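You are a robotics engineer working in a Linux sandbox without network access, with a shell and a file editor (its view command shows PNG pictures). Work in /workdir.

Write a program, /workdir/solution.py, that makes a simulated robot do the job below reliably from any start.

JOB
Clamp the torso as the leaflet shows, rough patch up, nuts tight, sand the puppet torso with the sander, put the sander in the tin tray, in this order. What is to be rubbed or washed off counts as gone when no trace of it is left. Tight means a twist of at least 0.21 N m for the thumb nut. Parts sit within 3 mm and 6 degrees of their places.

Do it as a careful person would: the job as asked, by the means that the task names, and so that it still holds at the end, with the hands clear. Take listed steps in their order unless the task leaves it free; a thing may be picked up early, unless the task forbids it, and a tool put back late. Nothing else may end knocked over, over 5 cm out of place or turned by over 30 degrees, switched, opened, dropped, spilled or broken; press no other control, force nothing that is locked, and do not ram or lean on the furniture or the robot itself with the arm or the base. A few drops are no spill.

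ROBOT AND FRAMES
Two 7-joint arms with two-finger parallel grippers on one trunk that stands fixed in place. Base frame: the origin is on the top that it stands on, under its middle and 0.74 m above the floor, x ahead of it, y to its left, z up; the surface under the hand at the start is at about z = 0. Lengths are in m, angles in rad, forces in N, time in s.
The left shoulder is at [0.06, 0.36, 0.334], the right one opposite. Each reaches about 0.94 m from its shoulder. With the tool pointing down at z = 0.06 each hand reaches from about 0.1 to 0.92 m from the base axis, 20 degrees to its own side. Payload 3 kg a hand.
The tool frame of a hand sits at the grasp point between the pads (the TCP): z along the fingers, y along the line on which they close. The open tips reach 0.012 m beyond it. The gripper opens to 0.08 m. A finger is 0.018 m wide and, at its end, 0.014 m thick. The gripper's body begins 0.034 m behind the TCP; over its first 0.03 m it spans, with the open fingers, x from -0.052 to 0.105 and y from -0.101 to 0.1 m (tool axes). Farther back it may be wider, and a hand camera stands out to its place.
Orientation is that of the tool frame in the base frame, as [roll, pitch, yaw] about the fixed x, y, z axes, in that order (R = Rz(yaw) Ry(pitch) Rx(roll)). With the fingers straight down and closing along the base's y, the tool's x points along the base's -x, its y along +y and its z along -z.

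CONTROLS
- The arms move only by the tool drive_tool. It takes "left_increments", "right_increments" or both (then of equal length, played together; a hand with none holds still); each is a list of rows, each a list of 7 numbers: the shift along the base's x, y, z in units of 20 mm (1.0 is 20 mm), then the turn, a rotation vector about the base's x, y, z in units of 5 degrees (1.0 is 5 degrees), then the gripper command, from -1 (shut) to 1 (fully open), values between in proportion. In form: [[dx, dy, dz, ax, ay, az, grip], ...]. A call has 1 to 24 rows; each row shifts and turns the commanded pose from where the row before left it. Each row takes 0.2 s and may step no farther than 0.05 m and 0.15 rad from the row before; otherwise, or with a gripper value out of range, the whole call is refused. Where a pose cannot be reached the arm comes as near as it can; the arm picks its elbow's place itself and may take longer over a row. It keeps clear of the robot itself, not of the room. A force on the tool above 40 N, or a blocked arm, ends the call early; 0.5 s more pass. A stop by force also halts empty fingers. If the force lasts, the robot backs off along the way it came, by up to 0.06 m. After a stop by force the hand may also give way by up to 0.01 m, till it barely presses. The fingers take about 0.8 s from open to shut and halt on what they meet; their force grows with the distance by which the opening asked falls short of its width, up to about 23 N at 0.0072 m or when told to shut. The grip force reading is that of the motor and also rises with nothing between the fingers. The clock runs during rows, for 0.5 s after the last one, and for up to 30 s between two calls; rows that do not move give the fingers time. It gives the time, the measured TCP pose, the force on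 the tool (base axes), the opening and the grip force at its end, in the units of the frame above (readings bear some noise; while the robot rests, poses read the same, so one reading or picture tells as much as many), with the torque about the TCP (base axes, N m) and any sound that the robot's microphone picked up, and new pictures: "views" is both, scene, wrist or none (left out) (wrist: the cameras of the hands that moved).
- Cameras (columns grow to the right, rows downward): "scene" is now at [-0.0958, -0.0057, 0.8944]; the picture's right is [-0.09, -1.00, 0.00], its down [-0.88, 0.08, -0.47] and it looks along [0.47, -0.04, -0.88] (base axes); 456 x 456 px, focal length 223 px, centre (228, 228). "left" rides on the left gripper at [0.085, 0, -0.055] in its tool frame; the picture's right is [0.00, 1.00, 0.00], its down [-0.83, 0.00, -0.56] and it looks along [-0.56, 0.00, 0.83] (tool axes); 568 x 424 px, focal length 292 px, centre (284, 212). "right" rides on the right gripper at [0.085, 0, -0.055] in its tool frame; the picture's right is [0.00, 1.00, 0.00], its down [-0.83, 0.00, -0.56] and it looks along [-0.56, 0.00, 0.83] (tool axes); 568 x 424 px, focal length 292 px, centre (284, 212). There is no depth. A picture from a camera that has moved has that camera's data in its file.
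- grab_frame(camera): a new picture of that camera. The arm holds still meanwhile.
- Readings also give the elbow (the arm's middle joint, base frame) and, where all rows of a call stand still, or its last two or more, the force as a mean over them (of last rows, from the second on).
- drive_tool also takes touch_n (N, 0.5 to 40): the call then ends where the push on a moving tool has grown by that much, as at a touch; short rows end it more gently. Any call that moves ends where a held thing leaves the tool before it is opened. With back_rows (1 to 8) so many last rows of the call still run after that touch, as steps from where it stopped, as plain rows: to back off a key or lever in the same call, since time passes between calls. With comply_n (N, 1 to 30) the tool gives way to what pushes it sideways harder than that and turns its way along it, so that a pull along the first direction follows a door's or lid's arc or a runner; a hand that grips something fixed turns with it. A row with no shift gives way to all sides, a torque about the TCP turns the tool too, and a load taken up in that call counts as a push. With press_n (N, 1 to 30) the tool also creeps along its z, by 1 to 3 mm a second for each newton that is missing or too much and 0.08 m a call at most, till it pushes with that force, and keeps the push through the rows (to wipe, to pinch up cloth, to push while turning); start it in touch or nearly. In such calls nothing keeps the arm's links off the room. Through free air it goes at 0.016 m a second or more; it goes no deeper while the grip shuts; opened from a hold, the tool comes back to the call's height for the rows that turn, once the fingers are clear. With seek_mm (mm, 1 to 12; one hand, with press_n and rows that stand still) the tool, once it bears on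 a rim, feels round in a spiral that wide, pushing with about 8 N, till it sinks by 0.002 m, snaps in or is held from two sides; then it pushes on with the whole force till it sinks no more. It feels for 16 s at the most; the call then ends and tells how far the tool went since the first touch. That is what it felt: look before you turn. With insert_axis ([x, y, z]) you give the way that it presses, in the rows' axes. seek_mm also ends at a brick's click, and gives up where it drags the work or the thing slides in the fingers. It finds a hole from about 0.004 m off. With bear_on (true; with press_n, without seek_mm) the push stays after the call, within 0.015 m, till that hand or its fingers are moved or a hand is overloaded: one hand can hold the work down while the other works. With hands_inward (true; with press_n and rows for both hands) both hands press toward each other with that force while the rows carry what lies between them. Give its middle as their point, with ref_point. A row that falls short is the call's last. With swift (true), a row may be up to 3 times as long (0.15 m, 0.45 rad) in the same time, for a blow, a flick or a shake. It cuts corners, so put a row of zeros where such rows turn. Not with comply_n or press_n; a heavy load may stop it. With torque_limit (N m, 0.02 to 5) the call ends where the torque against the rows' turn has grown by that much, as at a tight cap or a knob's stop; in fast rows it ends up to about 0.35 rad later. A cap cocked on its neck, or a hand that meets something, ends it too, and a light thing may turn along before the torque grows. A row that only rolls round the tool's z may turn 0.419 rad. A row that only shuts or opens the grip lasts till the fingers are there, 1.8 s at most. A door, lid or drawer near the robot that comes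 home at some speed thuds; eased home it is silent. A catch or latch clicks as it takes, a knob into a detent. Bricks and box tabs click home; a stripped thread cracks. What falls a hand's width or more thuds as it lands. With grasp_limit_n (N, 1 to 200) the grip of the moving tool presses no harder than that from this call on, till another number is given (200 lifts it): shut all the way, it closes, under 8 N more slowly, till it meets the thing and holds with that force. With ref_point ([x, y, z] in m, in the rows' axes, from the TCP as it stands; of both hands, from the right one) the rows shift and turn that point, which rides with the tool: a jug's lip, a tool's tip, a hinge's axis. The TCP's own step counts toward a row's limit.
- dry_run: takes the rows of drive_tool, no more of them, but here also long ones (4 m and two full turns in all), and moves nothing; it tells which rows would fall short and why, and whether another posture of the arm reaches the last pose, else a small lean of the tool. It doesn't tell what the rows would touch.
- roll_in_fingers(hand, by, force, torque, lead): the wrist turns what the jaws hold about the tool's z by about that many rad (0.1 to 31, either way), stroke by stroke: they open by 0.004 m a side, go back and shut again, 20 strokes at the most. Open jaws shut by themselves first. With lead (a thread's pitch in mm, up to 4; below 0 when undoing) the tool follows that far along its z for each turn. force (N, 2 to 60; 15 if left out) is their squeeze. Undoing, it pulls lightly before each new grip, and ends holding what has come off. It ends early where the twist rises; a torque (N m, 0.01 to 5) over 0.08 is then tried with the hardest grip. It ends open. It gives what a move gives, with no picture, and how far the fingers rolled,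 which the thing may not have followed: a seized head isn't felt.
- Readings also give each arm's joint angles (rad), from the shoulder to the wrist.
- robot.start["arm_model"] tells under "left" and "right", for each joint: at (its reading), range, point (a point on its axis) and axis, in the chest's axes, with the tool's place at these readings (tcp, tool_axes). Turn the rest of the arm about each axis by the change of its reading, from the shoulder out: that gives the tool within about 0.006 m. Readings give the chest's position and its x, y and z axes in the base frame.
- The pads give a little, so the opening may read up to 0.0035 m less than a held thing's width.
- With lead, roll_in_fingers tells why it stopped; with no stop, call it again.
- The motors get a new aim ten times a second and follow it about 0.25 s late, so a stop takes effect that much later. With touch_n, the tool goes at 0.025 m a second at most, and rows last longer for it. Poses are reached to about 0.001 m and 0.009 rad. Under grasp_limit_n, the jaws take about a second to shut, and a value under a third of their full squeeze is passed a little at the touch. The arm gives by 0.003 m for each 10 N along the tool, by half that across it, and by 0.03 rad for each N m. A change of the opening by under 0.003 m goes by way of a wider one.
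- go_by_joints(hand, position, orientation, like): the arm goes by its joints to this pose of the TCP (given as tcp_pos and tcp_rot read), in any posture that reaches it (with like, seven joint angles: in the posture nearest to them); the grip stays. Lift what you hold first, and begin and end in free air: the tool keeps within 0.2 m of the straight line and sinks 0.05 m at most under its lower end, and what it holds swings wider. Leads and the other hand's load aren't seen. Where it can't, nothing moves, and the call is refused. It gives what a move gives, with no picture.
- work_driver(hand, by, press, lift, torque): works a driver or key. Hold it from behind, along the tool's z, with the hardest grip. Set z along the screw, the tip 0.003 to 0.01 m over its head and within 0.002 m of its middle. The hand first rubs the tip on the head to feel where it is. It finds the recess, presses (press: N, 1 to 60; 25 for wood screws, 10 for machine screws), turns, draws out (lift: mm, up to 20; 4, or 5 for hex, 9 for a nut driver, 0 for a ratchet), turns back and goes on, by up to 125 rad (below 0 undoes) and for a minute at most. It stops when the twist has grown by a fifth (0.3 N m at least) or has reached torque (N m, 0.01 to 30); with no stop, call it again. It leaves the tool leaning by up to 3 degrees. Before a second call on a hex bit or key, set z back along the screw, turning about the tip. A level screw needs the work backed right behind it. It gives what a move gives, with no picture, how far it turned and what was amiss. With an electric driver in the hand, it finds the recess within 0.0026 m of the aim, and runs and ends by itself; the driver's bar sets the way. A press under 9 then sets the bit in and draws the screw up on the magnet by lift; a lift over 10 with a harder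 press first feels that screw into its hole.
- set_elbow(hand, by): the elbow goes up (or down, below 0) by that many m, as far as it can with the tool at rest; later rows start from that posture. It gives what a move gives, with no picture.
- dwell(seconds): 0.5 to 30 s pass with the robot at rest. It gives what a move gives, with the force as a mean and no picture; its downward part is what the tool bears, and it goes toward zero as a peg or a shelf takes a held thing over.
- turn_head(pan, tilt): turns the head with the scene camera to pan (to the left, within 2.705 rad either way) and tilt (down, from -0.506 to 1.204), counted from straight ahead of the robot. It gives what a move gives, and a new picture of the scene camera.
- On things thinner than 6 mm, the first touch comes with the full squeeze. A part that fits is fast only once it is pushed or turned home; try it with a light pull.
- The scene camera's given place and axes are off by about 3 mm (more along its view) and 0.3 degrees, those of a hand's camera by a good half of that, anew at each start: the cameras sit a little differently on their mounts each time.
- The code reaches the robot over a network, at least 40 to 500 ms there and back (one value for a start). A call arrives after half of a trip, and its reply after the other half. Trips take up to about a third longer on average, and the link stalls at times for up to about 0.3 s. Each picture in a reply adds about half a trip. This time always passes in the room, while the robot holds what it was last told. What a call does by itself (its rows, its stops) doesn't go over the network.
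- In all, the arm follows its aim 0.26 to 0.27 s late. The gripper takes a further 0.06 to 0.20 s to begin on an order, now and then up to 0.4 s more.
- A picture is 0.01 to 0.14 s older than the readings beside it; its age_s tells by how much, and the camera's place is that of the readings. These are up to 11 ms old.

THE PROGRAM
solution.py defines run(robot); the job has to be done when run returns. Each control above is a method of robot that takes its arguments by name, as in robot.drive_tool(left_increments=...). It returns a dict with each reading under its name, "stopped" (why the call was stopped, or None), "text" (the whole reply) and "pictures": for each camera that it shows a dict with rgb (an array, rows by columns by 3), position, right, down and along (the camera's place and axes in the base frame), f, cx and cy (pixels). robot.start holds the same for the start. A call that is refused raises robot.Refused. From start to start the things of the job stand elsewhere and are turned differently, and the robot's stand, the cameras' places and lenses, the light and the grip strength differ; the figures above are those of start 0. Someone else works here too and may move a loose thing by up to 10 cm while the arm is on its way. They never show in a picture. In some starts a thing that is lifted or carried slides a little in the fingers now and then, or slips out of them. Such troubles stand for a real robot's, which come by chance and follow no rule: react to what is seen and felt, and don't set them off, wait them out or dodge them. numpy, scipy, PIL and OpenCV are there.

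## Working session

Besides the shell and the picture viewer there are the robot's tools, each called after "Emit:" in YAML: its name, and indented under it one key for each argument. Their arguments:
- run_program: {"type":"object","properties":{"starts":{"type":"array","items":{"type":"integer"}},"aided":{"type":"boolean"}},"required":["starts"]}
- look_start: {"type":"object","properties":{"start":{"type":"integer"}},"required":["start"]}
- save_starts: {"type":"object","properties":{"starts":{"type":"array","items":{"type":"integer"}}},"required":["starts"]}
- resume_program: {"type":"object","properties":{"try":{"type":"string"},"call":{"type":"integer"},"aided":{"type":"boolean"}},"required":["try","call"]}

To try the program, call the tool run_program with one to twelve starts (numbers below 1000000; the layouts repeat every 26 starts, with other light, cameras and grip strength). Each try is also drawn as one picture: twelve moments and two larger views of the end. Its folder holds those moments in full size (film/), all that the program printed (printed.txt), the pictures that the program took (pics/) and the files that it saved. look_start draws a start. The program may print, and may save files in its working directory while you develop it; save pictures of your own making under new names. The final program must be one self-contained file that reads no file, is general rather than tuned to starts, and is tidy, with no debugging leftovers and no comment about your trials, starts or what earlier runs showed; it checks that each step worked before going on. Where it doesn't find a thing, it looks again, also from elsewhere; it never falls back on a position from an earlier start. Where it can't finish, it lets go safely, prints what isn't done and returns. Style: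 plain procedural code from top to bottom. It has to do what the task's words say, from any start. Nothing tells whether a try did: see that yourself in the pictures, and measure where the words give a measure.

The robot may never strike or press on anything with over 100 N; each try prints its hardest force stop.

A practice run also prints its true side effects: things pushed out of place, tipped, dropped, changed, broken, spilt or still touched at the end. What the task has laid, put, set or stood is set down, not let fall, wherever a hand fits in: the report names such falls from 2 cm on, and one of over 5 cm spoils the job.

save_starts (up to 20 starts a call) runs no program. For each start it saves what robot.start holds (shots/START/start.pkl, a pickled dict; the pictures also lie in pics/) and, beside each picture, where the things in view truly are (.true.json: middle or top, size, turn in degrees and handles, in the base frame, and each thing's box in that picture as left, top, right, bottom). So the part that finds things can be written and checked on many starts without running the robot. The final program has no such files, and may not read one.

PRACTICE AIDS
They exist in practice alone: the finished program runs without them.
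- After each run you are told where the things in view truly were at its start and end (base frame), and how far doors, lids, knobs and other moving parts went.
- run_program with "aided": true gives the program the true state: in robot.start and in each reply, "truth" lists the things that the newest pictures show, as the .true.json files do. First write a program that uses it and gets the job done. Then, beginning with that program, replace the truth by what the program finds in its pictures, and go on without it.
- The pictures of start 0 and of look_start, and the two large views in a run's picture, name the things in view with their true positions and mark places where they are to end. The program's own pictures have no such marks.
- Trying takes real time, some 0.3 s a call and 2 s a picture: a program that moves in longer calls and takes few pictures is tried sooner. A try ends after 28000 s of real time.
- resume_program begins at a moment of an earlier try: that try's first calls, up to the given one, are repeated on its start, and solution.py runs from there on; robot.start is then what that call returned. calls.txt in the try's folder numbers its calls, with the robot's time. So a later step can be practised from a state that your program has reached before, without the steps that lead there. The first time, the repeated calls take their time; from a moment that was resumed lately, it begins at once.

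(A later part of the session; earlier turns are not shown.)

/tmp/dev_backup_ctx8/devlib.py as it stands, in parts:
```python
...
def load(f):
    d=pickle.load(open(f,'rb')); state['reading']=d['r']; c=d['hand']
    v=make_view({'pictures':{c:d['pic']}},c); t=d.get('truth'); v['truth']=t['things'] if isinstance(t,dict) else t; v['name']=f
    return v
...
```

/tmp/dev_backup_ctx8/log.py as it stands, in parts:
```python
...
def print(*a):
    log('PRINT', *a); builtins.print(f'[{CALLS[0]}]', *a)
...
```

Emit:
run_program:
  starts: [211]
  aided: true

```text
start 211: the program ran to its end; ended at 1363 s after 733 calls; force stops 3, the hardest at 40 N; side effects: none; picture: runs/066_start211/film.png
truly, at the start (base frame, m): waist cradle middle [0.183, 0.121, 0.017], turned 30.0 degrees; puppet torso middle [0.342, 0.308, 0.023], turned -79.0 degrees; clamp bar middle [0.108, -0.203, 0.013], turned -123.0 degrees; thumb nut middle [0.134, -0.124, 0.009], turned 1.0 degrees; sander middle [0.342, -0.258, 0.016], turned -27.0 degrees; jig tray top [0.31, -0.416, 0.004], turned -60.0 degrees; leaflet middle [0.554, -0.13, 0.133], turned -99.0 degrees; torso rest middle [0.435, 0.186, 0.014], turned -99.0 degrees; tin tray middle [0.31, -0.416, 0.009], turned -60.0 degrees
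truly, at the end (base frame, m): waist cradle middle [0.286, -0.011, 0.035], turned -99.0 degrees; puppet torso middle [0.278, -0.059, 0.052], turned -99.0 degrees; clamp bar middle [0.285, -0.011, 0.065], turned -99.0 degrees; thumb nut middle [0.245, -0.004, 0.086], turned -64.0 degrees; thumb nut middle [0.328, -0.017, 0.086], turned -16.0 degrees; sander middle [0.312, -0.415, 0.02], turned 90.0 degrees; jig tray top [0.31, -0.416, 0.004], turned -60.0 degrees
[426] Setback in "screw the second nut on": the left hand met something while it turned
[493] Setback in "retighten the first nut": the left hand met something while it turned
[504] Setback in "retighten the first nut": the left hand met something while it turned
[565] Setback in "sand the rough patch": the sander slipped out of the fingers
[687] Setback in "put the sander in the tray": the right hand could not get into place
[732] The torso is clamped and sanded, and the sander is in the tray.
```

```bash
cd /workdir; cd runs/066_start211 && awk -F'[][]' '$2>=262 && $2<=530' log.txt | grep -v "drive l  \[" | cut -c1-260
```

```text
[262]   drive r  [245.   -3.8  94.6] F [ 0.  -0.1  0. ] gap 47.9  
[263]   drive r  [244.   -4.7  95.1] F [-0.8 -0.9 -0.3] gap 47.9  
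[264]   drive r  [245.2  -4.3  95.5] F [2.6 1.1 0.1] gap 30.8  
[265]   drive r {'torque_limit': 0.25} [244.3  -3.1  94.9] F [-3.4  0.7  0.5] gap 30.8 tq 0.02 grip 23.1 [176.0]  
[266]   drive r  [244.9  -3.2  94.9] F [0.6 0.7 0.3] gap 47.7  
[267]   drive r  [244.4  -3.4  95. ] F [-1.4  0.3  0.4] gap 47.7  
[268]   drive r  [244.5  -3.4  95. ] F [ 0.2  0.1 -0.4] gap 30.8  
[269]   drive r {'torque_limit': 0.25} [244.6  -3.5  94.4] F [ 0.7  1.8 -0.5] gap 30.8 tq -0.02 grip 22.3 [22.0]  
[270]   drive r  [244.8  -3.3  95. ] F [-0.3 -0.3 -0.2] gap 48.0  
[271]   drive r  [244.4  -4.   94.3] F [-0.2  0.4 -0.4] gap 48.0  
[272]   drive r  [244.7  -3.8  94.3] F [1.1 1.2 0.2] gap 30.7  
[273]   drive r {'torque_limit': 0.25} [244.6  -3.4  93.7] F [ 0.6  4.7 -4. ] gap 30.7 tq -0.01 grip 22.6 [-134.0]  
[274]   drive r  [244.6  -3.4  93.7] F [ 0.5 -0.3 -0.1] gap 48.1  
[275]   drive r  [244.7  -3.8  95.1] F [-0.4 -1.5  0. ] gap 48.1  
[276]   drive r  [244.8  -3.7  95.1] F [1.1 1.1 0.9] gap 30.9  
[277]   drive r {'torque_limit': 0.25} [244.6  -3.2  94.6] F [-0.4 -0.2 -0.2] gap 30.9 tq 0.01 grip 22.9 [71.0]  
[278]   drive r  [244.6  -3.2  94.6] F [-0.2 -0.4  0.4] gap 47.8  
[279]   drive r  [245.3  -3.   94.8] F [ 0.3 -0.8  0.4] gap 47.8  
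[280]   drive r  [244.7  -3.6  94.7] F [ 0.7 -0.6  0.3] gap 31.1  
[281]   drive r {'torque_limit': 0.25} [244.8  -3.5  94.4] F [ 0.9 -0.7 -0.5] gap 31.1 tq -0.11 grip 23.3 [-37.0] stopped in row 8 (right hand): the torque grew by the amount asked 
[282]   drive r  [244.8  -3.5  94.3] F [-0.3  0.3 -0.4] gap 47.7  
[283]   drive r  [245.2  -4.   93.9] F [ 0.4 -0.7 -0.6] gap 47.7  
[284]   drive r  [244.9  -4.   93.9] F [-0.8 -0.6 -0.7] gap 31.0  
[285]   drive r {'torque_limit': 0.25} [244.6  -3.4  94. ] F [-2.9  1.7  0.5] gap 30.9 tq -0.05 grip 23.0 [-45.0] stopped in row 3 (right hand): the torque grew by the amount asked 
[286]   drive r  [244.4  -4.2  93.7] F [-0.1 -0.1  0.2] gap 47.6  
[287]   drive r  [244.2  -4.1  93.6] F [ 0.6 -0.3 -0.7] gap 47.6  
[288]   drive r  [244.8  -3.8  93.6] F [2.7 1.1 0.2] gap 31.1  
[289]   drive r {'torque_limit': 0.7} [245.2  -3.8  94. ] F [-0.3 -2.3  4.3] gap 31.1 tq 0.2 grip 23.0 [-48.0]  
[290]   drive r  [245.2  -3.8  94. ] F [ 0.2  0.2 -0.1] gap 48.4  
[291]   drive r  [245.1  -3.5  93.3] F [-0.5 -0.3 -0.8] gap 48.4  
[292]   drive r  [244.8  -3.8  93.3] F [-0.3 -1.7  2.8] gap 30.9  
[293]   drive r {'torque_limit': 0.7} [244.7  -3.6  93.8] F [0.1 1.3 0.2] gap 30.9 tq 0.14 grip 23.2 [-51.0]  
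[294]   drive r  [244.7  -3.6  93.8] F [ 0.1 -0.6 -0.6] gap 48.3  
[295]   drive r  [244.2  -3.7  94. ] F [-0.2  0.4 -0.3] gap 48.3  
[296]   drive r  [244.8  -3.6  93.8] F [-0.8 -0.4  0.2] gap 30.9  
[297]   drive r {'torque_limit': 0.7} [245.   -3.7  94.7] F [-1.8  1.8  0.6] gap 31.2 tq 0.22 grip 23.2 [-54.0]  
[298]   drive r  [244.9  -4.   94.2] F [-0.1 -0.3 -0.5] gap 48.3  
[299]   drive r  [245.   -3.5  94.3] F [ 0.4  0.6 -0.3] gap 48.3  
[300]   drive r  [244.8  -3.5  94.3] F [-0.1  0.6 -0.3] gap 30.9  
[301]   drive r {'torque_limit': 0.7} [244.7  -3.4  94.4] F [-2.4 -3.8  2.9] gap 31.3 tq 0.2 grip 23.0 [-56.0]  
[302]   drive r  [244.7  -3.4  94.4] F [ 0.5 -0.2  0.3] gap 48.1  
[303]   drive r  [245.1  -4.9  94.4] F [-0.2  0.   0.5] gap 48.1  
[304]   drive r  [245.6  -4.8  94.5] F [2.9 1.1 0.4] gap 30.8  
[305]   drive r {'torque_limit': 0.7} [245.6  -4.2  93.9] F [ 1.7  2.9 -0.4] gap 31.0 tq 0.3 grip 23.0 [-56.0]  
[306]   drive r  [245.5  -4.4  93.8] F [ 0.2 -0.6 -0.9] gap 48.1  
[307]   drive r  [245.2  -4.5  93.8] F [-0.8  0.1  0. ] gap 48.1  
[308]   drive r  [245.2  -4.5  93.8] F [-0.8 -2.1  2.8] gap 31.0  
[309]   drive r {'torque_limit': 0.7} [244.8  -3.7  94. ] F [-0.8  1.5  1.4] gap 31.2 tq 0.25 grip 22.9 [-57.0]  
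[310]   drive r  [244.6  -4.8  94. ] F [ 0.6 -0.2  0.9] gap 48.1  
[311]   drive r  [244.6  -5.1 140.7] F [ 0.7  0.4 -0.2] gap 48.1  
[313] v045 right
[313] refit_jig [0.96, 0.96] [278.  -54.1   0. ] r[ -0.   -0.  -99.4]
[313] check first nut True 0.96 0.96 [-45.2 -42.6  78.6] r[ 0.   0.  13.4] err [-1.7  1.4  1.1] yaw -86/-57.0 tilt 0/0
[313] ===== screw the second nut on t 566.8 cpu 82
[313] best_grasp second nut n=6 cost 2.1 left
[326] v046 left
[326] search second nut 0.91 [ 134.6 -125.7    0. ] r[  0.    0.  -27.1] err [ 0.6 -1.7 -0.5] yaw -27/1.0 tilt 0/0
[327]   go_by l  [ 134.6 -124.9   59.3] F [ 0.1 -0.2  0.7] gap 47.7  
[329] v047 left
[330]   drive l {'touch_n': 6} [ 134.7 -125.2   14.3] F [ 1.1 -0.6 -0.2] gap 47.7  
[331]   go_by l  [ 134.7 -125.2   14.4] F [ 0.1 -0.7 -0.2] gap 47.7  
[335] v048 left
[335] load second nut True 15 1.0 moved [0. 0. 0.] r[ 0. -0. -0.] err [ 0.4 -0.2  0.4] yaw -91/1.0 tilt 0/0
[338] v049 left
[338] load second nut True 15 0.94 moved [0. 0. 0.] r[ 0. -0. -0.] err [0.9 0.1 0.4] yaw -69/22.0 tilt 0/0
[338] refit_jig [0.86, 0.86] [279.2 -56.2   0. ] r[ -0.   -0.  -99.2]
[339]   go_by l  [328.3 -18.8 109.2] F [ 0.2  0.4 -0.6] gap 30.6  
[341] v050 left
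[341] load second nut True 15 0.96 moved [0. 0. 0.] r[ 0. -0. -0.] err [ 0.9  0.4 -0.3] yaw -69/22.0 tilt 0/0
[341] refit_jig [0.77, 0.77] [279.1 -56.1   0. ] r[ -0.  -0. -99.]
[342]   drive l {'press_n': 5, 'seek_mm': 3} [328.3 -17.4 100. ] F [0.1 0.3 0.9] gap 30.6 stopped in row 4 (left hand): it sank and bears again, or is held from two sides 
[343]   drive l {'press_n': 3, 'torque_limit': 0.15} [327.7 -17.8  99.6] F [-1.7 -3.3  1.9] gap 30.6 tq -0.02 grip 23.4 [-57.0, -46.0]  
[349] v051 left
[349] refit_jig [0.94, 0.95] [279.6 -55.7   0. ] r[ -0.   -0.  -99.3]
[350]   go_by l  [328.3 -18.3 119.9] F [ 0.   1.  -0.1] gap 47.9  
[351]   drive l {'touch_n': 4} [327.4 -18.   94.7] F [-0.6  0.1  0.1] gap 47.9  
[352]   go_by l  [328.3 -18.   94.4] F [ 0.  -0.1 -1.1] gap 47.9  
[354]   drive l {'torque_limit': 0.25} [327.2 -16.2  93.9] F [-2.   5.1 -0.4] gap 31.1 tq 0.02 grip 23.2 [-57.0, 159.0]  
[358]   drive l {'torque_limit': 0.25} [327.3 -16.2  94.3] F [-2.2  6.1 -0.7] gap 31.1 tq -0.05 grip 23.0 [-57.0, 4.0]  
[362]   drive l {'torque_limit': 0.25} [326.9 -15.4  93.7] F [-5.1  9.7  0.7] gap 31.5 tq 0.01 grip 22.9 [-57.0, -151.0]  
[366]   drive l {'torque_limit': 0.25} [327.1 -16.3  95. ] F [-2.9  1.8  1. ] gap 30.7 tq 0.03 grip 22.9 [-57.0, 55.0]  
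[370]   drive l {'torque_limit': 0.25} [327.2 -16.3  94.2] F [-4.6  4.  -0.2] gap 30.7 tq -0.02 grip 23.5 [-57.0, -100.0]  
[374]   drive l {'torque_limit': 0.25} [327.2 -16.3  94.9] F [-3.3  3.2  2. ] gap 31.1 tq 0.0 grip 23.1 [-57.0, 105.0]  
[378]   drive l {'torque_limit': 0.25} [327.2 -16.2  94.2] F [-3.5  6.   0.1] gap 31.2 tq -0.01 grip 22.9 [-57.0, -51.0]  
[382]   drive l {'torque_limit': 0.25} [327.  -15.7  94.5] F [-5.9  7.2  2.8] gap 31.0 tq 0.01 grip 23.4 [-57.0, 154.0]  
[386]   drive l {'torque_limit': 0.25} [327.2 -16.6  94.2] F [-1.8  3.6  1.7] gap 30.9 tq -0.07 grip 22.7 [-57.0, -2.0]  
[390]   drive l {'torque_limit': 0.25} [327.4 -16.6  94.9] F [-3.1  5.5  2.4] gap 31.3 tq -0.03 grip 23.5 [-57.0, -157.0]  
[394]   drive l {'torque_limit': 0.25} [327.2 -16.5  93.7] F [-2.6  1.6 -0.5] gap 31.1 tq 0.03 grip 23.0 [-57.0, 49.0]  
[398]   drive l {'torque_limit': 0.25} [326.8 -15.9  93.3] F [-4.2  5.2 -1.3] gap 31.0 tq -0.06 grip 23.2 [-57.0, -106.0]  
[402]   drive l {'torque_limit': 0.25} [327.6 -16.9  94.2] F [-3.5  1.2 -0.1] gap 31.3 tq -0.02 grip 23.0 [-57.0, 100.0]  
[406]   drive l {'torque_limit': 0.25} [327.2 -17.2  93.9] F [ 2.9 -1.4 -0.5] gap 31.0 tq 0.05 grip 23.2 [-57.0, 6.0] stopped in row 8 (left hand): the torque grew by the amount asked 
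[410]   drive l {'torque_limit': 0.25} [327.4 -17.8  93.3] F [-0.7  1.8  0.7] gap 30.7 tq -0.24 grip 23.2 [-57.0, 2.0] stopped in row 2 (left hand): the torque grew by the amount asked 
[414]   drive l {'torque_limit': 0.7} [327.5 -17.4  93.1] F [ 0.1  2.9 -0.7] gap 31.0 tq 0.33 grip 23.5 [-57.0, -7.0]  
[418]   drive l {'torque_limit': 0.7} [327.3 -16.4  93.3] F [0.  4.8 0.8] gap 30.9 tq 0.26 grip 22.9 [-57.0, -9.0]  
[422]   drive l {'torque_limit': 0.7} [327.7 -17.6  93.4] F [1.5 2.3 0.3] gap 30.7 tq 0.18 grip 22.9 [-57.0, -11.0]  
[426]   drive l {'torque_limit': 0.7} [327.6 -17.   93.2] F [ 0.1 -0.1  0.2] gap 31.3 tq 0.09 grip 23.0 [-57.0, -13.0] stopped in row 9 (left hand): the force on the tool passed its limit at 40 N (the readings are from after the stop) 
[426] PRINT Setback in "screw the second nut on": the left hand met something while it turned
[433] v052 left
[433] refit_jig [0.94, 0.94] [279.2 -55.7   0. ] r[ -0.   -0.  -99.3]
[434]   go_by l  [327.9 -18.1 119.9] F [ 0.4 -0.8  0.9] gap 48.0  
[435]   drive l {'touch_n': 4} [328.9 -18.3  94.6] F [-0.2  0.3  0. ] gap 48.0  
[436]   go_by l  [327.8 -18.2  94.7] F [0.2 0.6 0.5] gap 48.0  
[438]   drive l {'torque_limit': 0.25} [327.5 -18.5  94.9] F [0.  0.2 0.7] gap 31.3 tq 0.09 grip 22.5 [-57.0, -12.0] stopped in row 2 (left hand): the torque grew by the amount asked 
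[442]   drive l {'torque_limit': 0.25} [327.3 -19.3  95.3] F [0.7 0.4 0.1] gap 30.8 tq 0.05 grip 22.8 [-57.0, -12.0] stopped in row 2 (left hand): the torque grew by the amount asked 
[446]   drive l {'torque_limit': 0.7} [328.2 -18.3  95.6] F [ 2.7  2.8 -0.5] gap 30.7 tq 0.1 grip 22.9 [-57.0, -13.0]  
[450]   drive l {'torque_limit': 0.7} [328.2 -18.4  95.6] F [0.9 2.8 0.7] gap 30.7 tq 0.21 grip 23.5 [-57.0, -14.0]  
[454]   drive l {'torque_limit': 0.7} [328.5 -19.3  95.3] F [0.2 2.5 0.8] gap 31.0 tq 0.15 grip 22.8 [-57.0, -14.0]  
[458]   drive l {'torque_limit': 0.7} [328.1 -18.3  95.2] F [ 2.6  1.6 -0.7] gap 30.7 tq 0.19 grip 22.8 [-57.0, -15.0]  
[462]   drive l {'torque_limit': 0.7} [328.4 -18.8  94.8] F [-0.2  2.  -2.4] gap 31.2 tq 0.23 grip 22.8 [-57.0, -16.0]  
[466]   drive l {'torque_limit': 0.7} [327.9 -18.   95.4] F [0.8 3.1 1.6] gap 31.0 tq 0.23 grip 22.9 [-57.0, -16.0]  
[470] v053 left
[470] refit_jig [0.87, 0.87] [279.8 -55.5   0. ] r[ -0.   -0.  -99.4]
[470] check second nut True 0.87 0.96 [-44.3  42.9  79.2] r[ 0.   0.  -6.9] err [ 1.3 -1.9  1.7] yaw -106/-16.0 tilt 0/0
[470] ===== retighten the first nut t 869.8 cpu 91
[476] v054 left
[476] refit_jig [0.94, 0.94] [279.4 -55.6   0. ] r[ -0.   -0.  -99.3]
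[477]   go_by l  [245.3  -4.2 119.3] F [-0.3 -1.8  0.4] gap 48.1  
[478]   drive l {'touch_n': 4} [244.2  -4.   95. ] F [-0.3  0.4 -0.5] gap 48.1  
[479]   go_by l  [245.4  -4.   95.1] F [-0.1 -0.1 -0.6] gap 48.1  
[481]   drive l {'torque_limit': 0.7} [244.9  -4.3  95.3] F [1.6 1.6 0.3] gap 30.8 tq 0.11 grip 23.2 [-58.0, -16.0]  
[485]   drive l {'torque_limit': 0.7} [245.3  -5.6  95.2] F [-2.3 -0.3  6.6] gap 31.1 tq 0.13 grip 22.7 [-59.0, -16.0]  
[489]   drive l {'torque_limit': 0.7} [245.4  -5.5  95.2] F [2.3 1.9 2.1] gap 30.9 tq 0.23 grip 23.1 [-60.0, -16.0]  
[493]   drive l {'torque_limit': 0.7} [244.1  -3.6  94.1] F [ 0.   0.6 -0.7] gap 31.2 tq 0.04 grip 23.3 [-60.0, -16.0] stopped in row 6 (left hand): the force on the tool passed its limit at 40 N (the readings are from after the stop) 
[493] PRINT Setback in "retighten the first nut": the left hand met something while it turned
[499] v055 left
[499] refit_jig [0.93, 0.93] [279.4 -55.5   0. ] r[ -0.   -0.  -99.3]
[500]   go_by l  [245.3  -4.2 119.9] F [ 0.5  0.3 -1.3] gap 48.0  
[501]   drive l {'touch_n': 4} [244.6  -4.4  94.6] F [ 0.2  0.  -1.1] gap 48.0  
[502]   go_by l  [244.6  -4.5  94.8] F [ 0.2 -0.1 -0.1] gap 48.0  
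[504]   drive l {'torque_limit': 0.7} [244.1  -4.   94.8] F [-1.8  1.8  3.2] gap 31.0 tq 0.1 grip 22.9 [-60.0, -16.0] stopped in row 5 (left hand): the force on the tool passed its limit at 40 N (the readings are from after the stop) 
[504] PRINT Setback in "retighten the first nut": the left hand met something while it turned
[510] v056 left
[510] refit_jig [0.93, 0.93] [279.2 -55.5   0. ] r[ -0.   -0.  -99.2]
[511]   go_by l  [244.7  -4.  119.8] F [ 0.   0.7 -0.3] gap 48.2  
[512]   drive l {'touch_n': 4} [245.   -3.8  94.4] F [-0.1 -0.1 -0.5] gap 48.2  
[513]   go_by l  [245.1  -3.8  94.6] F [ 0.8 -0.4  0.2] gap 48.2  
[515]   drive l {'torque_limit': 0.7} [244.9  -4.3  95. ] F [-0.3  0.1 -0.4] gap 31.0 tq 0.24 grip 23.2 [-61.0, -16.0]  
[519]   drive l {'torque_limit': 0.7} [244.7  -4.   95.2] F [2.9 3.2 0.8] gap 31.0 tq 0.27 grip 22.5 [-62.0, -16.0]  
[523]   drive l {'torque_limit': 0.7} [245.1  -4.4  95.5] F [-0.6  0.   0.6] gap 30.9 tq 0.13 grip 22.9 [-63.0, -16.0]  
[527]   drive l {'torque_limit': 0.7} [244.9  -4.3  95.1] F [ 0.6  0.9 -0.5] gap 31.0 tq 0.22 grip 22.7 [-64.0, -16.0]  
```

```bash
cd /workdir && python3 - <<'E'
import cv2,numpy as np,glob
fs=sorted(glob.glob('runs/065_start211/film/*.png'))
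ims=[cv2.imread(f) for f in fs]
print(ims[0].shape)
out=[]
for f,im in zip(fs,ims):
    h,w=im.shape[:2]
    c=im[int(.25*h):int(.62*h),int(.25*w):int(.75*w)]
    c=cv2.resize(c,(400,296),interpolation=cv2.INTER_CUBIC)
    cv2.putText(c,f.split('/')[-1],(4,14),0,.5,(0,255,255),1)
    out.append(c)
cv2.imwrite('v/a.png',np.vstack([np.hstack(out[i:i+4]) for i in (0,4,8)]))
ref=cv2.cvtColor(ims[0],cv2.COLOR_BGR2GRAY).astype(np.float32)
h,w=ref.shape
y0,y1,x0,x1=int(.33*h),int(.40*h),int(.44*w),int(.52*w)
for f,im in zip(fs,ims):
    g=cv2.cvtColor(im,cv2.COLOR_BGR2GRAY).astype(np.float32)
    print(f[-12:],np.round(cv2.phaseCorrelate(ref[y0:y1,x0:x1].copy(),g[y0:y1,x0:x1].copy())[0],2), np.abs(ref[y0:y1,x0:x1]-g[y0:y1,x0:x1]).mean().round(1))
E
awk '{print $1,$2,$4}' runs/065_start211/calls.txt | sed -n 40,130p | tr '\n' ';'
```

```text
(400, 640, 3)
lm/00_0s.png [0. 0.] 0.0
m/01_44s.png [0.24 0.42] 18.6
m/02_94s.png [-0.16  0.54] 61.7
/03_136s.png [0.22 0.4 ] 18.7
/04_198s.png [-0.08  0.56] 26.4
/05_306s.png [-0.04 -0.61] 20.1
/06_447s.png [-0.02 -0.61] 20.2
/07_686s.png [-0.03 -0.59] 20.2
/08_805s.png [ 0.07 -0.95] 22.2
/09_944s.png [ 0.03 -1.06] 22.6
10_1166s.png [-0.03 -0.62] 20.2
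11_1301s.png [-0.3  -0.09] 28.2
40 69.0 grab_frame;41 71.6 drive_tool;42 72.4 go_by_joints;43 74.2 drive_tool;44 76.2 drive_tool;45 77.2 dwell;46 77.3 grab_frame;47 79.0 go_by_joints;48 80.6 drive_tool;49 83.5 go_by_joints;50 86.0 go_by_joints;51 88.6 go_by_joints;52 89.7 dwell;53 89.7 grab_frame;54 93.9 go_by_joints;55 96.2 go_by_joints;56 98.4 go_by_joints;57 100.7 go_by_joints;58 102.5 drive_tool;59 103.5 dwell;60 103.6 grab_frame;61 106.2 go_by_joints;62 107.2 dwell;63 107.3 grab_frame;64 112.1 drive_tool;65 112.9 go_by_joints;66 114.7 drive_tool;67 116.7 drive_tool;68 117.7 dwell;69 117.8 grab_frame;70 119.4 go_by_joints;71 121.3 go_by_joints;72 122.4 dwell;73 122.4 grab_frame;74 124.0 go_by_joints;75 125.1 dwell;76 125.1 grab_frame;77 128.7 drive_tool;78 132.2 drive_tool;79 133.0 drive_tool;80 134.6 drive_tool;81 136.2 drive_tool;82 137.2 dwell;83 137.2 grab_frame;84 139.4 go_by_joints;85 140.8 go_by_joints;86 142.2 go_by_joints;87 143.6 go_by_joints;88 145.4 drive_tool;89 146.4 dwell;90 146.5 grab_frame;91 148.1 go_by_joints;92 149.2 dwell;93 149.2 grab_frame;94 151.7 drive_tool;95 152.5 go_by_joints;96 154.1 drive_tool;97 156.1 drive_tool;98 157.1 dwell;99 157.2 grab_frame;100 161.0 go_by_joints;101 162.7 go_by_joints;102 164.3 go_by_joints;103 165.3 dwell;104 165.4 grab_frame;105 167.0 go_by_joints;106 168.1 dwell;107 168.1 grab_frame;108 169.4 go_by_joints;109 170.2 go_by_joints;110 171.2 dwell;111 171.3 grab_frame;112 174.5 drive_tool;113 176.1 drive_tool;114 177.7 drive_tool;115 178.7 dwell;116 178.7 grab_frame;117 187.5 go_by_joints;118 188.9 go_by_joints;119 191.0 go_by_joints;120 192.3 go_by_joints;121 193.7 go_by_joints;122 195.2 go_by_joints;123 196.7 go_by_joints;124 198.4 go_by_joints;125 200.1 go_by_joints;126 201.2 dwell;127 201.2 grab_frame;128 203.2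 go_by_joints;129 204.2 dwell;130 204.3 grab_frame;
```

View /workdir/v/a.png

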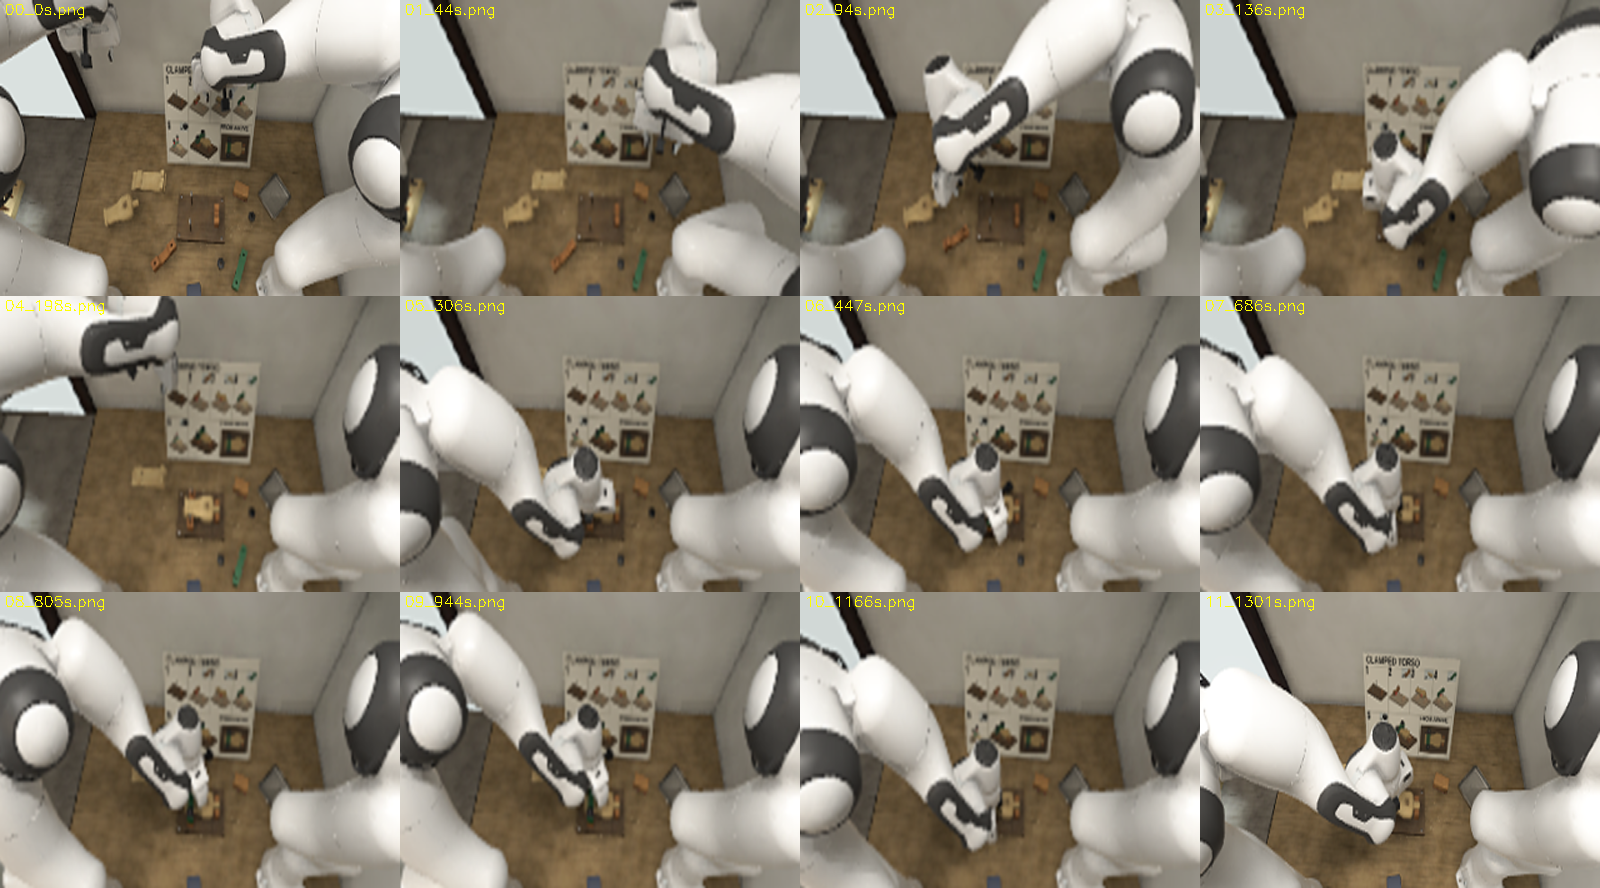

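```bash
cd /workdir && cat runs/065_start211/pics/159_left.json; echo; python3 - <<'E'
import json,glob,numpy as np,cv2
calls={int(l.split()[0]):l.split()[1] for l in open('runs/065_start211/calls.txt')}
ims=[]
for f in sorted(glob.glob('runs/065_start211/pics/*.json')):
    n=int(f.split('/')[-1][:3])
    if 110<=n<=235:
        j=json.load(open(f)); print(f.split('/')[-1], np.round(j['position'],3), np.round(j['along'],2))
        im=cv2.resize(cv2.imread(f[:-4]+'png'),(320,239)); cv2.putText(im,f.split('/')[-1],(4,14),0,.5,(0,255,255),1); ims.append(im)
ims+= [0*ims[0]]*(-len(ims)%5)
cv2.imwrite('v/a.png',np.vstack([np.hstack(ims[i:i+5]) for i in range(0,len(ims),5)]))
E
awk '{print $1,$2,$4}' runs/065_start211/calls.txt | sed -n 124,215p | tr '\n' ';'; grep -n "NEAR\|SWING\|HIGH" runs/066_start211/log.txt
```

```text
{"position": [0.2269, -0.1049, 0.2665], "right": [-0.7439, 0.6683, -0.0023], "down": [0.6031, 0.6727, 0.4288], "along": [0.2881, 0.3176, -0.9034], "f": 292.5, "cx": 284.0, "cy": 212.0, "age_s": 0.041}
111_right.json [0.35  0.256 0.21 ] [-0.09  0.5  -0.86]
114_right.json [0.352 0.256 0.134] [-0.09  0.49 -0.87]
121_right.json [0.349 0.262 0.208] [-0.09  0.49 -0.86]
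127_right.json [ 0.268 -0.119  0.206] [ 0.09  0.55 -0.83]
130_right.json [ 0.268 -0.118  0.14 ] [ 0.08  0.55 -0.83]
135_right.json [ 0.267 -0.118  0.139] [ 0.1   0.55 -0.83]
140_right.json [ 0.268 -0.118  0.194] [ 0.1   0.55 -0.83]
153_left.json [0.249 0.029 0.267] [ 0.17 -0.4  -0.9 ]
156_left.json [ 0.237 -0.038  0.276] [ 0.29 -0.05 -0.96]
159_left.json [ 0.227 -0.105  0.266] [ 0.29  0.32 -0.9 ]
166_left.json [ 0.067 -0.062  0.174] [ 0.19 -0.76 -0.62]
169_left.json [ 0.066 -0.087  0.094] [ 0.2  -0.76 -0.62]
176_left.json [ 0.065 -0.064  0.17 ] [ 0.2  -0.76 -0.62]
181_left.json [0.484 0.306 0.169] [ 0.75  0.22 -0.63]
192_left.json [0.638 0.357 0.207] [-0.53 -0.18 -0.83]
195_left.json [0.638 0.355 0.127] [-0.53 -0.18 -0.83]
202_left.json [0.636 0.355 0.201] [-0.53 -0.18 -0.83]
206_left.json [ 0.335 -0.021  0.202] [-0.54  0.1  -0.83]
209_left.json [ 0.331 -0.021  0.181] [-0.5   0.11 -0.86]
214_left.json [ 0.332 -0.02   0.182] [-0.5   0.09 -0.86]
218_left.json [ 0.327 -0.019  0.188] [-0.44  0.08 -0.89]
222_left.json [ 0.327 -0.02   0.188] [-0.44  0.09 -0.89]
228_left.json [ 0.328 -0.02   0.191] [-0.44  0.09 -0.89]
232_left.json [ 0.329 -0.02   0.188] [-0.44  0.08 -0.89]
124 198.4 go_by_joints;125 200.1 go_by_joints;126 201.2 dwell;127 201.2 grab_frame;128 203.2 go_by_joints;129 204.2 dwell;130 204.3 grab_frame;131 206.7 go_by_joints;132 207.7 dwell;133 207.8 grab_frame;134 209.9 go_by_joints;135 211.2 go_by_joints;136 212.5 go_by_joints;137 214.1 drive_tool;138 215.2 dwell;139 215.2 grab_frame;140 217.2 go_by_joints;141 218.3 dwell;142 218.3 grab_frame;143 221.0 drive_tool;144 221.8 go_by_joints;145 223.6 drive_tool;146 225.6 drive_tool;147 226.6 dwell;148 226.7 grab_frame;149 233.7 go_by_joints;150 235.7 go_by_joints;151 236.7 dwell;152 236.8 grab_frame;153 238.1 go_by_joints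;154 240.8 drive_tool;155 243.2 drive_tool;156 245.0 drive_tool;157 247.6 go_by_joints;158 249.8 go_by_joints;159 252.1 go_by_joints;160 253.7 drive_tool;161 254.7 dwell;162 254.8 grab_frame;163 256.3 go_by_joints;164 257.4 dwell;165 257.4 grab_frame;166 260.1 drive_tool;167 260.9 go_by_joints;168 262.6 drive_tool;169 264.4 drive_tool;170 265.5 dwell;171 265.5 grab_frame;172 267.3 go_by_joints;173 268.9 go_by_joints;174 270.0 dwell;175 270.0 grab_frame;176 272.8 go_by_joints;177 273.8 dwell;178 273.9 grab_frame;179 275.3 go_by_joints;180 276.1 go_by_joints;181 277.1 dwell;182 277.2 grab_frame;183 279.8 go_by_joints;184 280.6 go_by_joints;185 281.7 dwell;186 281.7 grab_frame;187 283.1 go_by_joints;188 283.9 go_by_joints;189 285.0 dwell;190 285.0 grab_frame;191 288.2 drive_tool;192 289.1 drive_tool;193 290.1 drive_tool;194 291.1 dwell;195 291.2 grab_frame;196 292.5 go_by_joints;197 293.3 go_by_joints;198 294.3 dwell;199 294.4 grab_frame;200 296.1 drive_tool;201 297.3 drive_tool;202 299.3 drive_tool;203 300.4 drive_tool;204 301.9 drive_tool;205 302.9 drive_tool;206 303.8 drive_tool;207 304.9 dwell;208 304.9 grab_frame;209 306.2 go_by_joints;210 307.3 dwell;211 307.3 grab_frame;212 308.7 go_by_joints;213 309.5 go_by_joints;214 310.5 dwell;215 310.6 grab_frame;44:[58] SWING right [-2.7 -4.   4.5  0.6  8.7  1.8 -6.3] [  0.3  -1.   10.8  27.2   2.    4.7 -20.5] 179
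```

View /workdir/v/a.png

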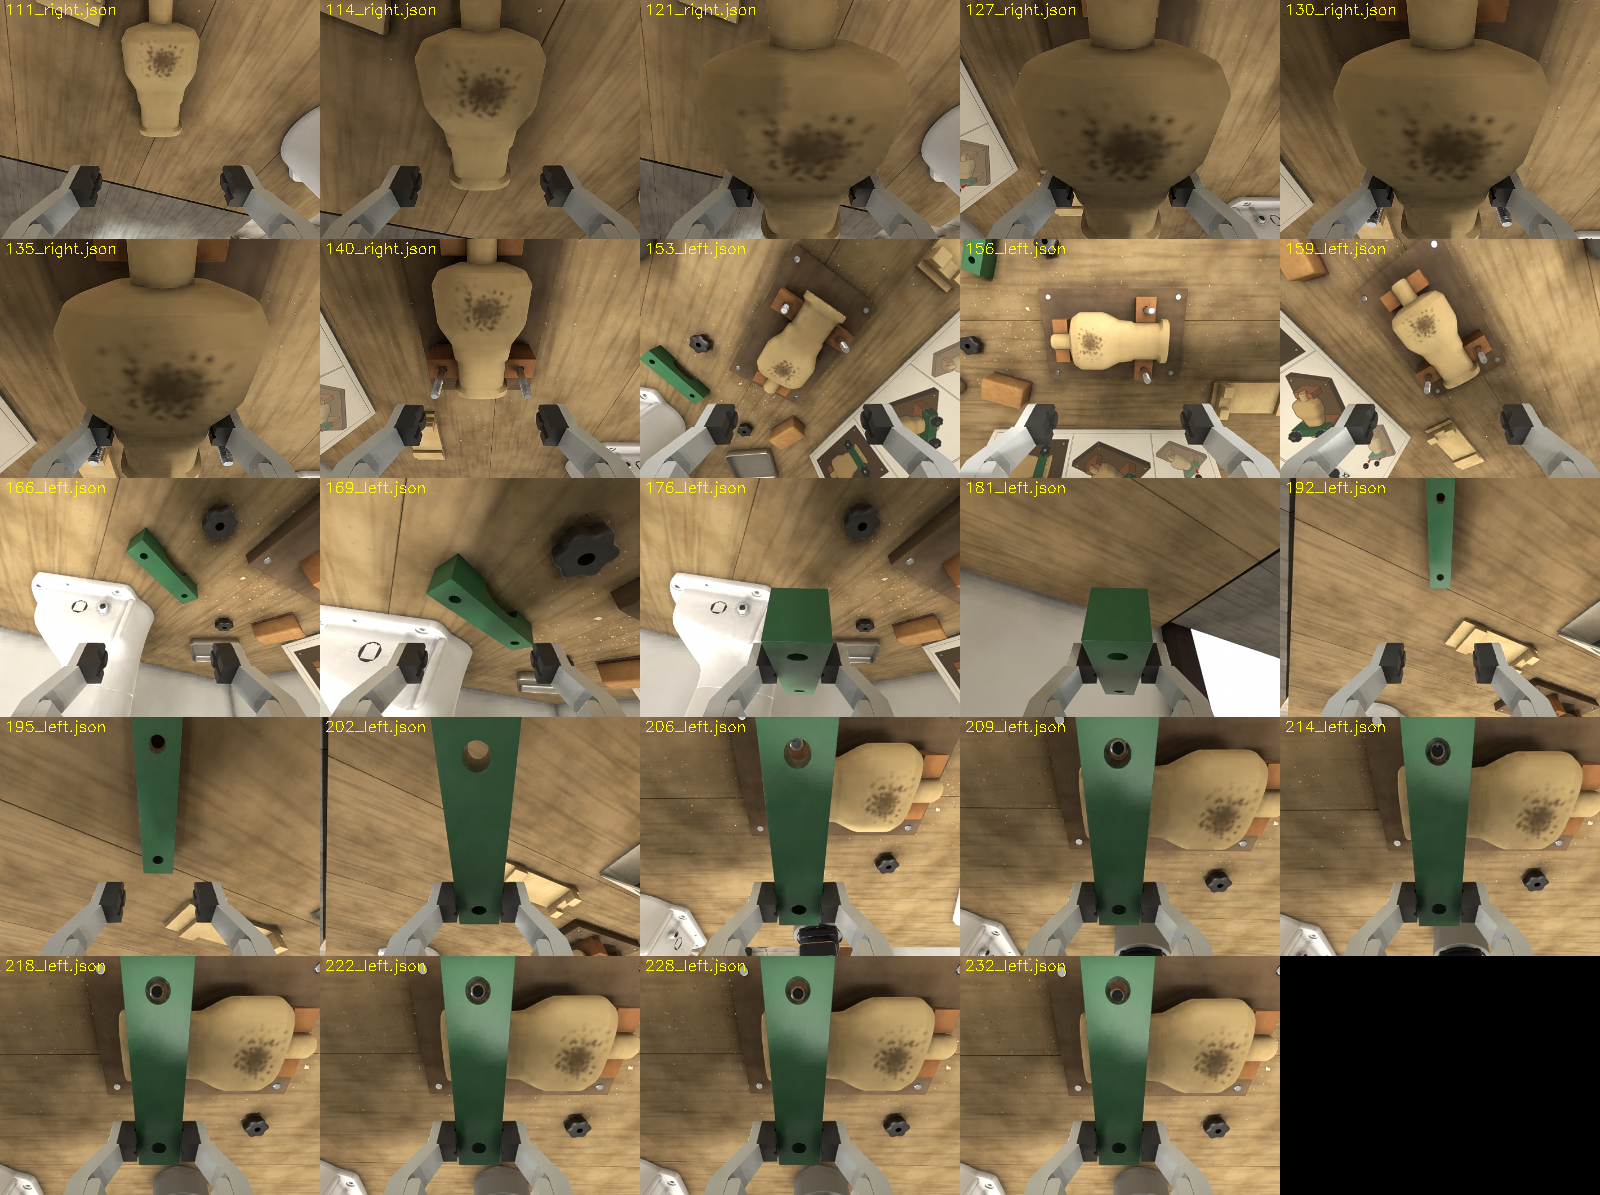

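```bash
cd /workdir && cat > solution.py <<'E'
def run(robot):
    s = robot.start
    for k in ('time_s', 'left_tcp_pos', 'left_tcp_rot', 'left_joint angles', 'right_joint angles'):
        print(k, s.get(k))
    r = robot.grab_frame(camera='scene')
    t = r.get('truth') or []
    t = t['things'] if isinstance(t, dict) else t
    print([(x['name'], x['centre'], x['yaw']) for x in t if x['name'] == 'leaflet'])
E
```

```text
(no output)
```

Emit:
resume_program:
  try: "runs/065_start211"
  call: 150
  aided: true

```text
start 211: the program ran to its end; ended at 235 s after 1 calls; force stops 3, the hardest at 40 N; side effects: jig bar is still touched; picture: runs/067_start211/film.png
truly, at the start (base frame, m): waist cradle middle [0.183, 0.121, 0.017], turned 30.0 degrees; puppet torso middle [0.342, 0.308, 0.023], turned -79.0 degrees; clamp bar middle [0.108, -0.203, 0.013], turned -123.0 degrees; thumb nut middle [0.134, -0.124, 0.009], turned 1.0 degrees; sander middle [0.342, -0.258, 0.016], turned -27.0 degrees; jig tray top [0.31, -0.416, 0.004], turned -60.0 degrees; leaflet middle [0.554, -0.13, 0.133], turned -99.0 degrees; torso rest middle [0.435, 0.186, 0.014], turned -99.0 degrees; tin tray middle [0.31, -0.416, 0.009], turned -60.0 degrees
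truly, at the end (base frame, m): waist cradle middle [0.226, 0.171, 0.017], turned 18.0 degrees; puppet torso middle [0.278, -0.059, 0.045], turned -99.0 degrees; thumb nut middle [0.134, -0.124, 0.009], turned 1.0 degrees; sander middle [0.342, -0.258, 0.016], turned -27.0 degrees; jig tray top [0.31, -0.416, 0.004], turned -60.0 degrees; torso rest middle [0.435, 0.186, 0.014], turned -99.0 degrees
time_s 235.3
left_tcp_pos [0.5762, 0.3359, 0.1418]
left_tcp_rot [-3.105, 0.304, -2.813]
left_joint angles [0.154, 0.185, -0.134, 2.524, -0.311, 0.145, 0.649]
right_joint angles [-0.449, -0.302, -0.009, 1.354, -0.003, 2.087, 0.003]
[]
```

```bash
cd /workdir && cat > solution.py <<'E'
def run(robot):
    s = robot.start
    for k in ('time_s', 'left_tcp_pos', 'left_tcp_rot', 'left_joint angles', 'right_joint angles'):
        print(k, s.get(k))
    robot.drive_tool(left_increments=[[-0.5, 0.5, 1, 0, 0, 0, -1]] * 12)
    for c in ('scene', 'right'):
        r = robot.grab_frame(camera=c)
        t = r.get('truth') or []
        t = t['things'] if isinstance(t, dict) else t
        print([(x['name'], x['centre'], x['yaw']) for x in t if x['name'] == 'leaflet'])
E
ls runs/067_start211 runs/067_start211/pics
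```

```text
runs/067_start211:
calls.txt
film
film.png
pics
printed.txt
solution.py

runs/067_start211/pics:
180_scene.json
180_scene.png
```

Emit:
resume_program:
  try: "runs/065_start211"
  call: 150
  aided: true

```text
start 211: the program ran to its end; ended at 239 s after 3 calls; force stops 0; side effects: jig bar is still touched; picture: runs/068_start211/film.png
truly, at the start (base frame, m): waist cradle middle [0.183, 0.121, 0.017], turned 30.0 degrees; puppet torso middle [0.342, 0.308, 0.023], turned -79.0 degrees; clamp bar middle [0.108, -0.203, 0.013], turned -123.0 degrees; thumb nut middle [0.134, -0.124, 0.009], turned 1.0 degrees; sander middle [0.342, -0.258, 0.016], turned -27.0 degrees; jig tray top [0.31, -0.416, 0.004], turned -60.0 degrees; leaflet middle [0.554, -0.13, 0.133], turned -99.0 degrees; torso rest middle [0.435, 0.186, 0.014], turned -99.0 degrees; tin tray middle [0.31, -0.416, 0.009], turned -60.0 degrees
truly, at the end (base frame, m): waist cradle middle [0.226, 0.171, 0.017], turned 18.0 degrees; puppet torso middle [0.278, -0.059, 0.045], turned -99.0 degrees; clamp bar middle [0.471, 0.461, 0.372], turned -72.0 degrees; thumb nut middle [0.134, -0.124, 0.009], turned 1.0 degrees; sander middle [0.342, -0.258, 0.016], turned -27.0 degrees; jig tray top [0.31, -0.416, 0.004], turned -60.0 degrees
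time_s 235.3
left_tcp_pos [0.5762, 0.3359, 0.1418]
left_tcp_rot [-3.105, 0.304, -2.813]
left_joint angles [0.154, 0.185, -0.134, 2.524, -0.311, 0.145, 0.649]
right_joint angles [-0.449, -0.302, -0.009, 1.354, -0.003, 2.087, 0.003]
[]
[]
```

```bash
cd /workdir && ls runs/068_start211/pics && python3 - <<'E'
import cv2,numpy as np,glob
a=cv2.imread(glob.glob('runs/068_start211/pics/*scene.png')[0]); b=cv2.imread('runs/065_start211/pics/000_scene.png')
z=lambda im: cv2.resize(im[110:260,150:330],None,fx=4,fy=4,interpolation=cv2.INTER_CUBIC)
cv2.imwrite('v/a.png',np.hstack([z(a),z(b)]))
E
```

```text
182_scene.json
182_scene.png
183_right.json
183_right.png
```

View /workdir/v/a.png

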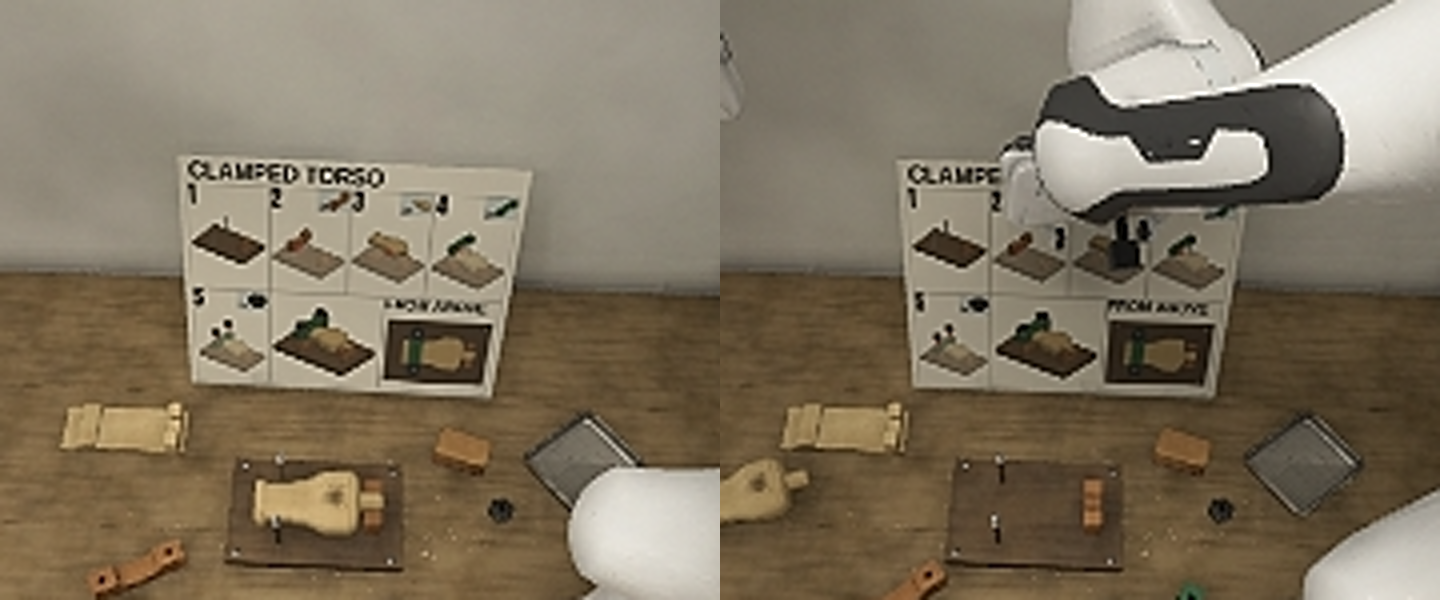

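```bash
cd /workdir && sed -n 470,482p runs/066_start211/calls.txt | tr '\n' ';'; cat > solution.py <<'E'
import numpy as np
from scipy.spatial.transform import Rotation as R
def run(robot):
    s = robot.start
    p0, r0, q0 = s['left_tcp_pos'], s['left_tcp_rot'], s['left_joint angles']
    print(p0, r0, q0)
    def nuts(r):
        t = r.get('truth') or []
        t = t['things'] if isinstance(t, dict) else t
        return [x['yaw'] for x in t if x['name'] == 'thumb nut']
    V = dict(plain=(10, 0.27, {}), touch=(10, 0.27, dict(touch_n=18)), slow=(22, 0.12, {}), short=(4, 0.3, {}))
    for k in range(9):
        for name, (n, a, o) in V.items():
            robot.drive_tool(left_increments=[[0] * 6 + [-1]] * 4)
            t0 = robot.dwell(seconds=0.5)['time_s']
            r = robot.drive_tool(left_increments=[[0, 0, 0, 0, 0, -np.degrees(a) / 5, -1]] * n, torque_limit=0.7, **o)
            print(name, round(r['time_s'] - t0, 1), np.round(np.array(r['left_tcp_pos']) * 1000, 1), r['left_force'], r['left_ft_torque'][2], nuts(r), (r['stopped'] or '')[:70])
            robot.drive_tool(left_increments=[[0] * 6 + [0.2]] * 4)
            robot.go_by_joints(hand='left', position=p0, orientation=r0, like=q0)
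E
```

```text
470 869.8 s grab_frame;471 873.6 s go_by_joints;472 875.6 s go_by_joints;473 877.5 s go_by_joints;474 878.9 s drive_tool;475 880.0 s dwell;476 880.0 s grab_frame;477 881.4 s go_by_joints;478 883.8 s drive_tool;479 884.6 s go_by_joints;480 886.4 s drive_tool;481 890.2 s drive_tool;482 891.9 s drive_tool;
```

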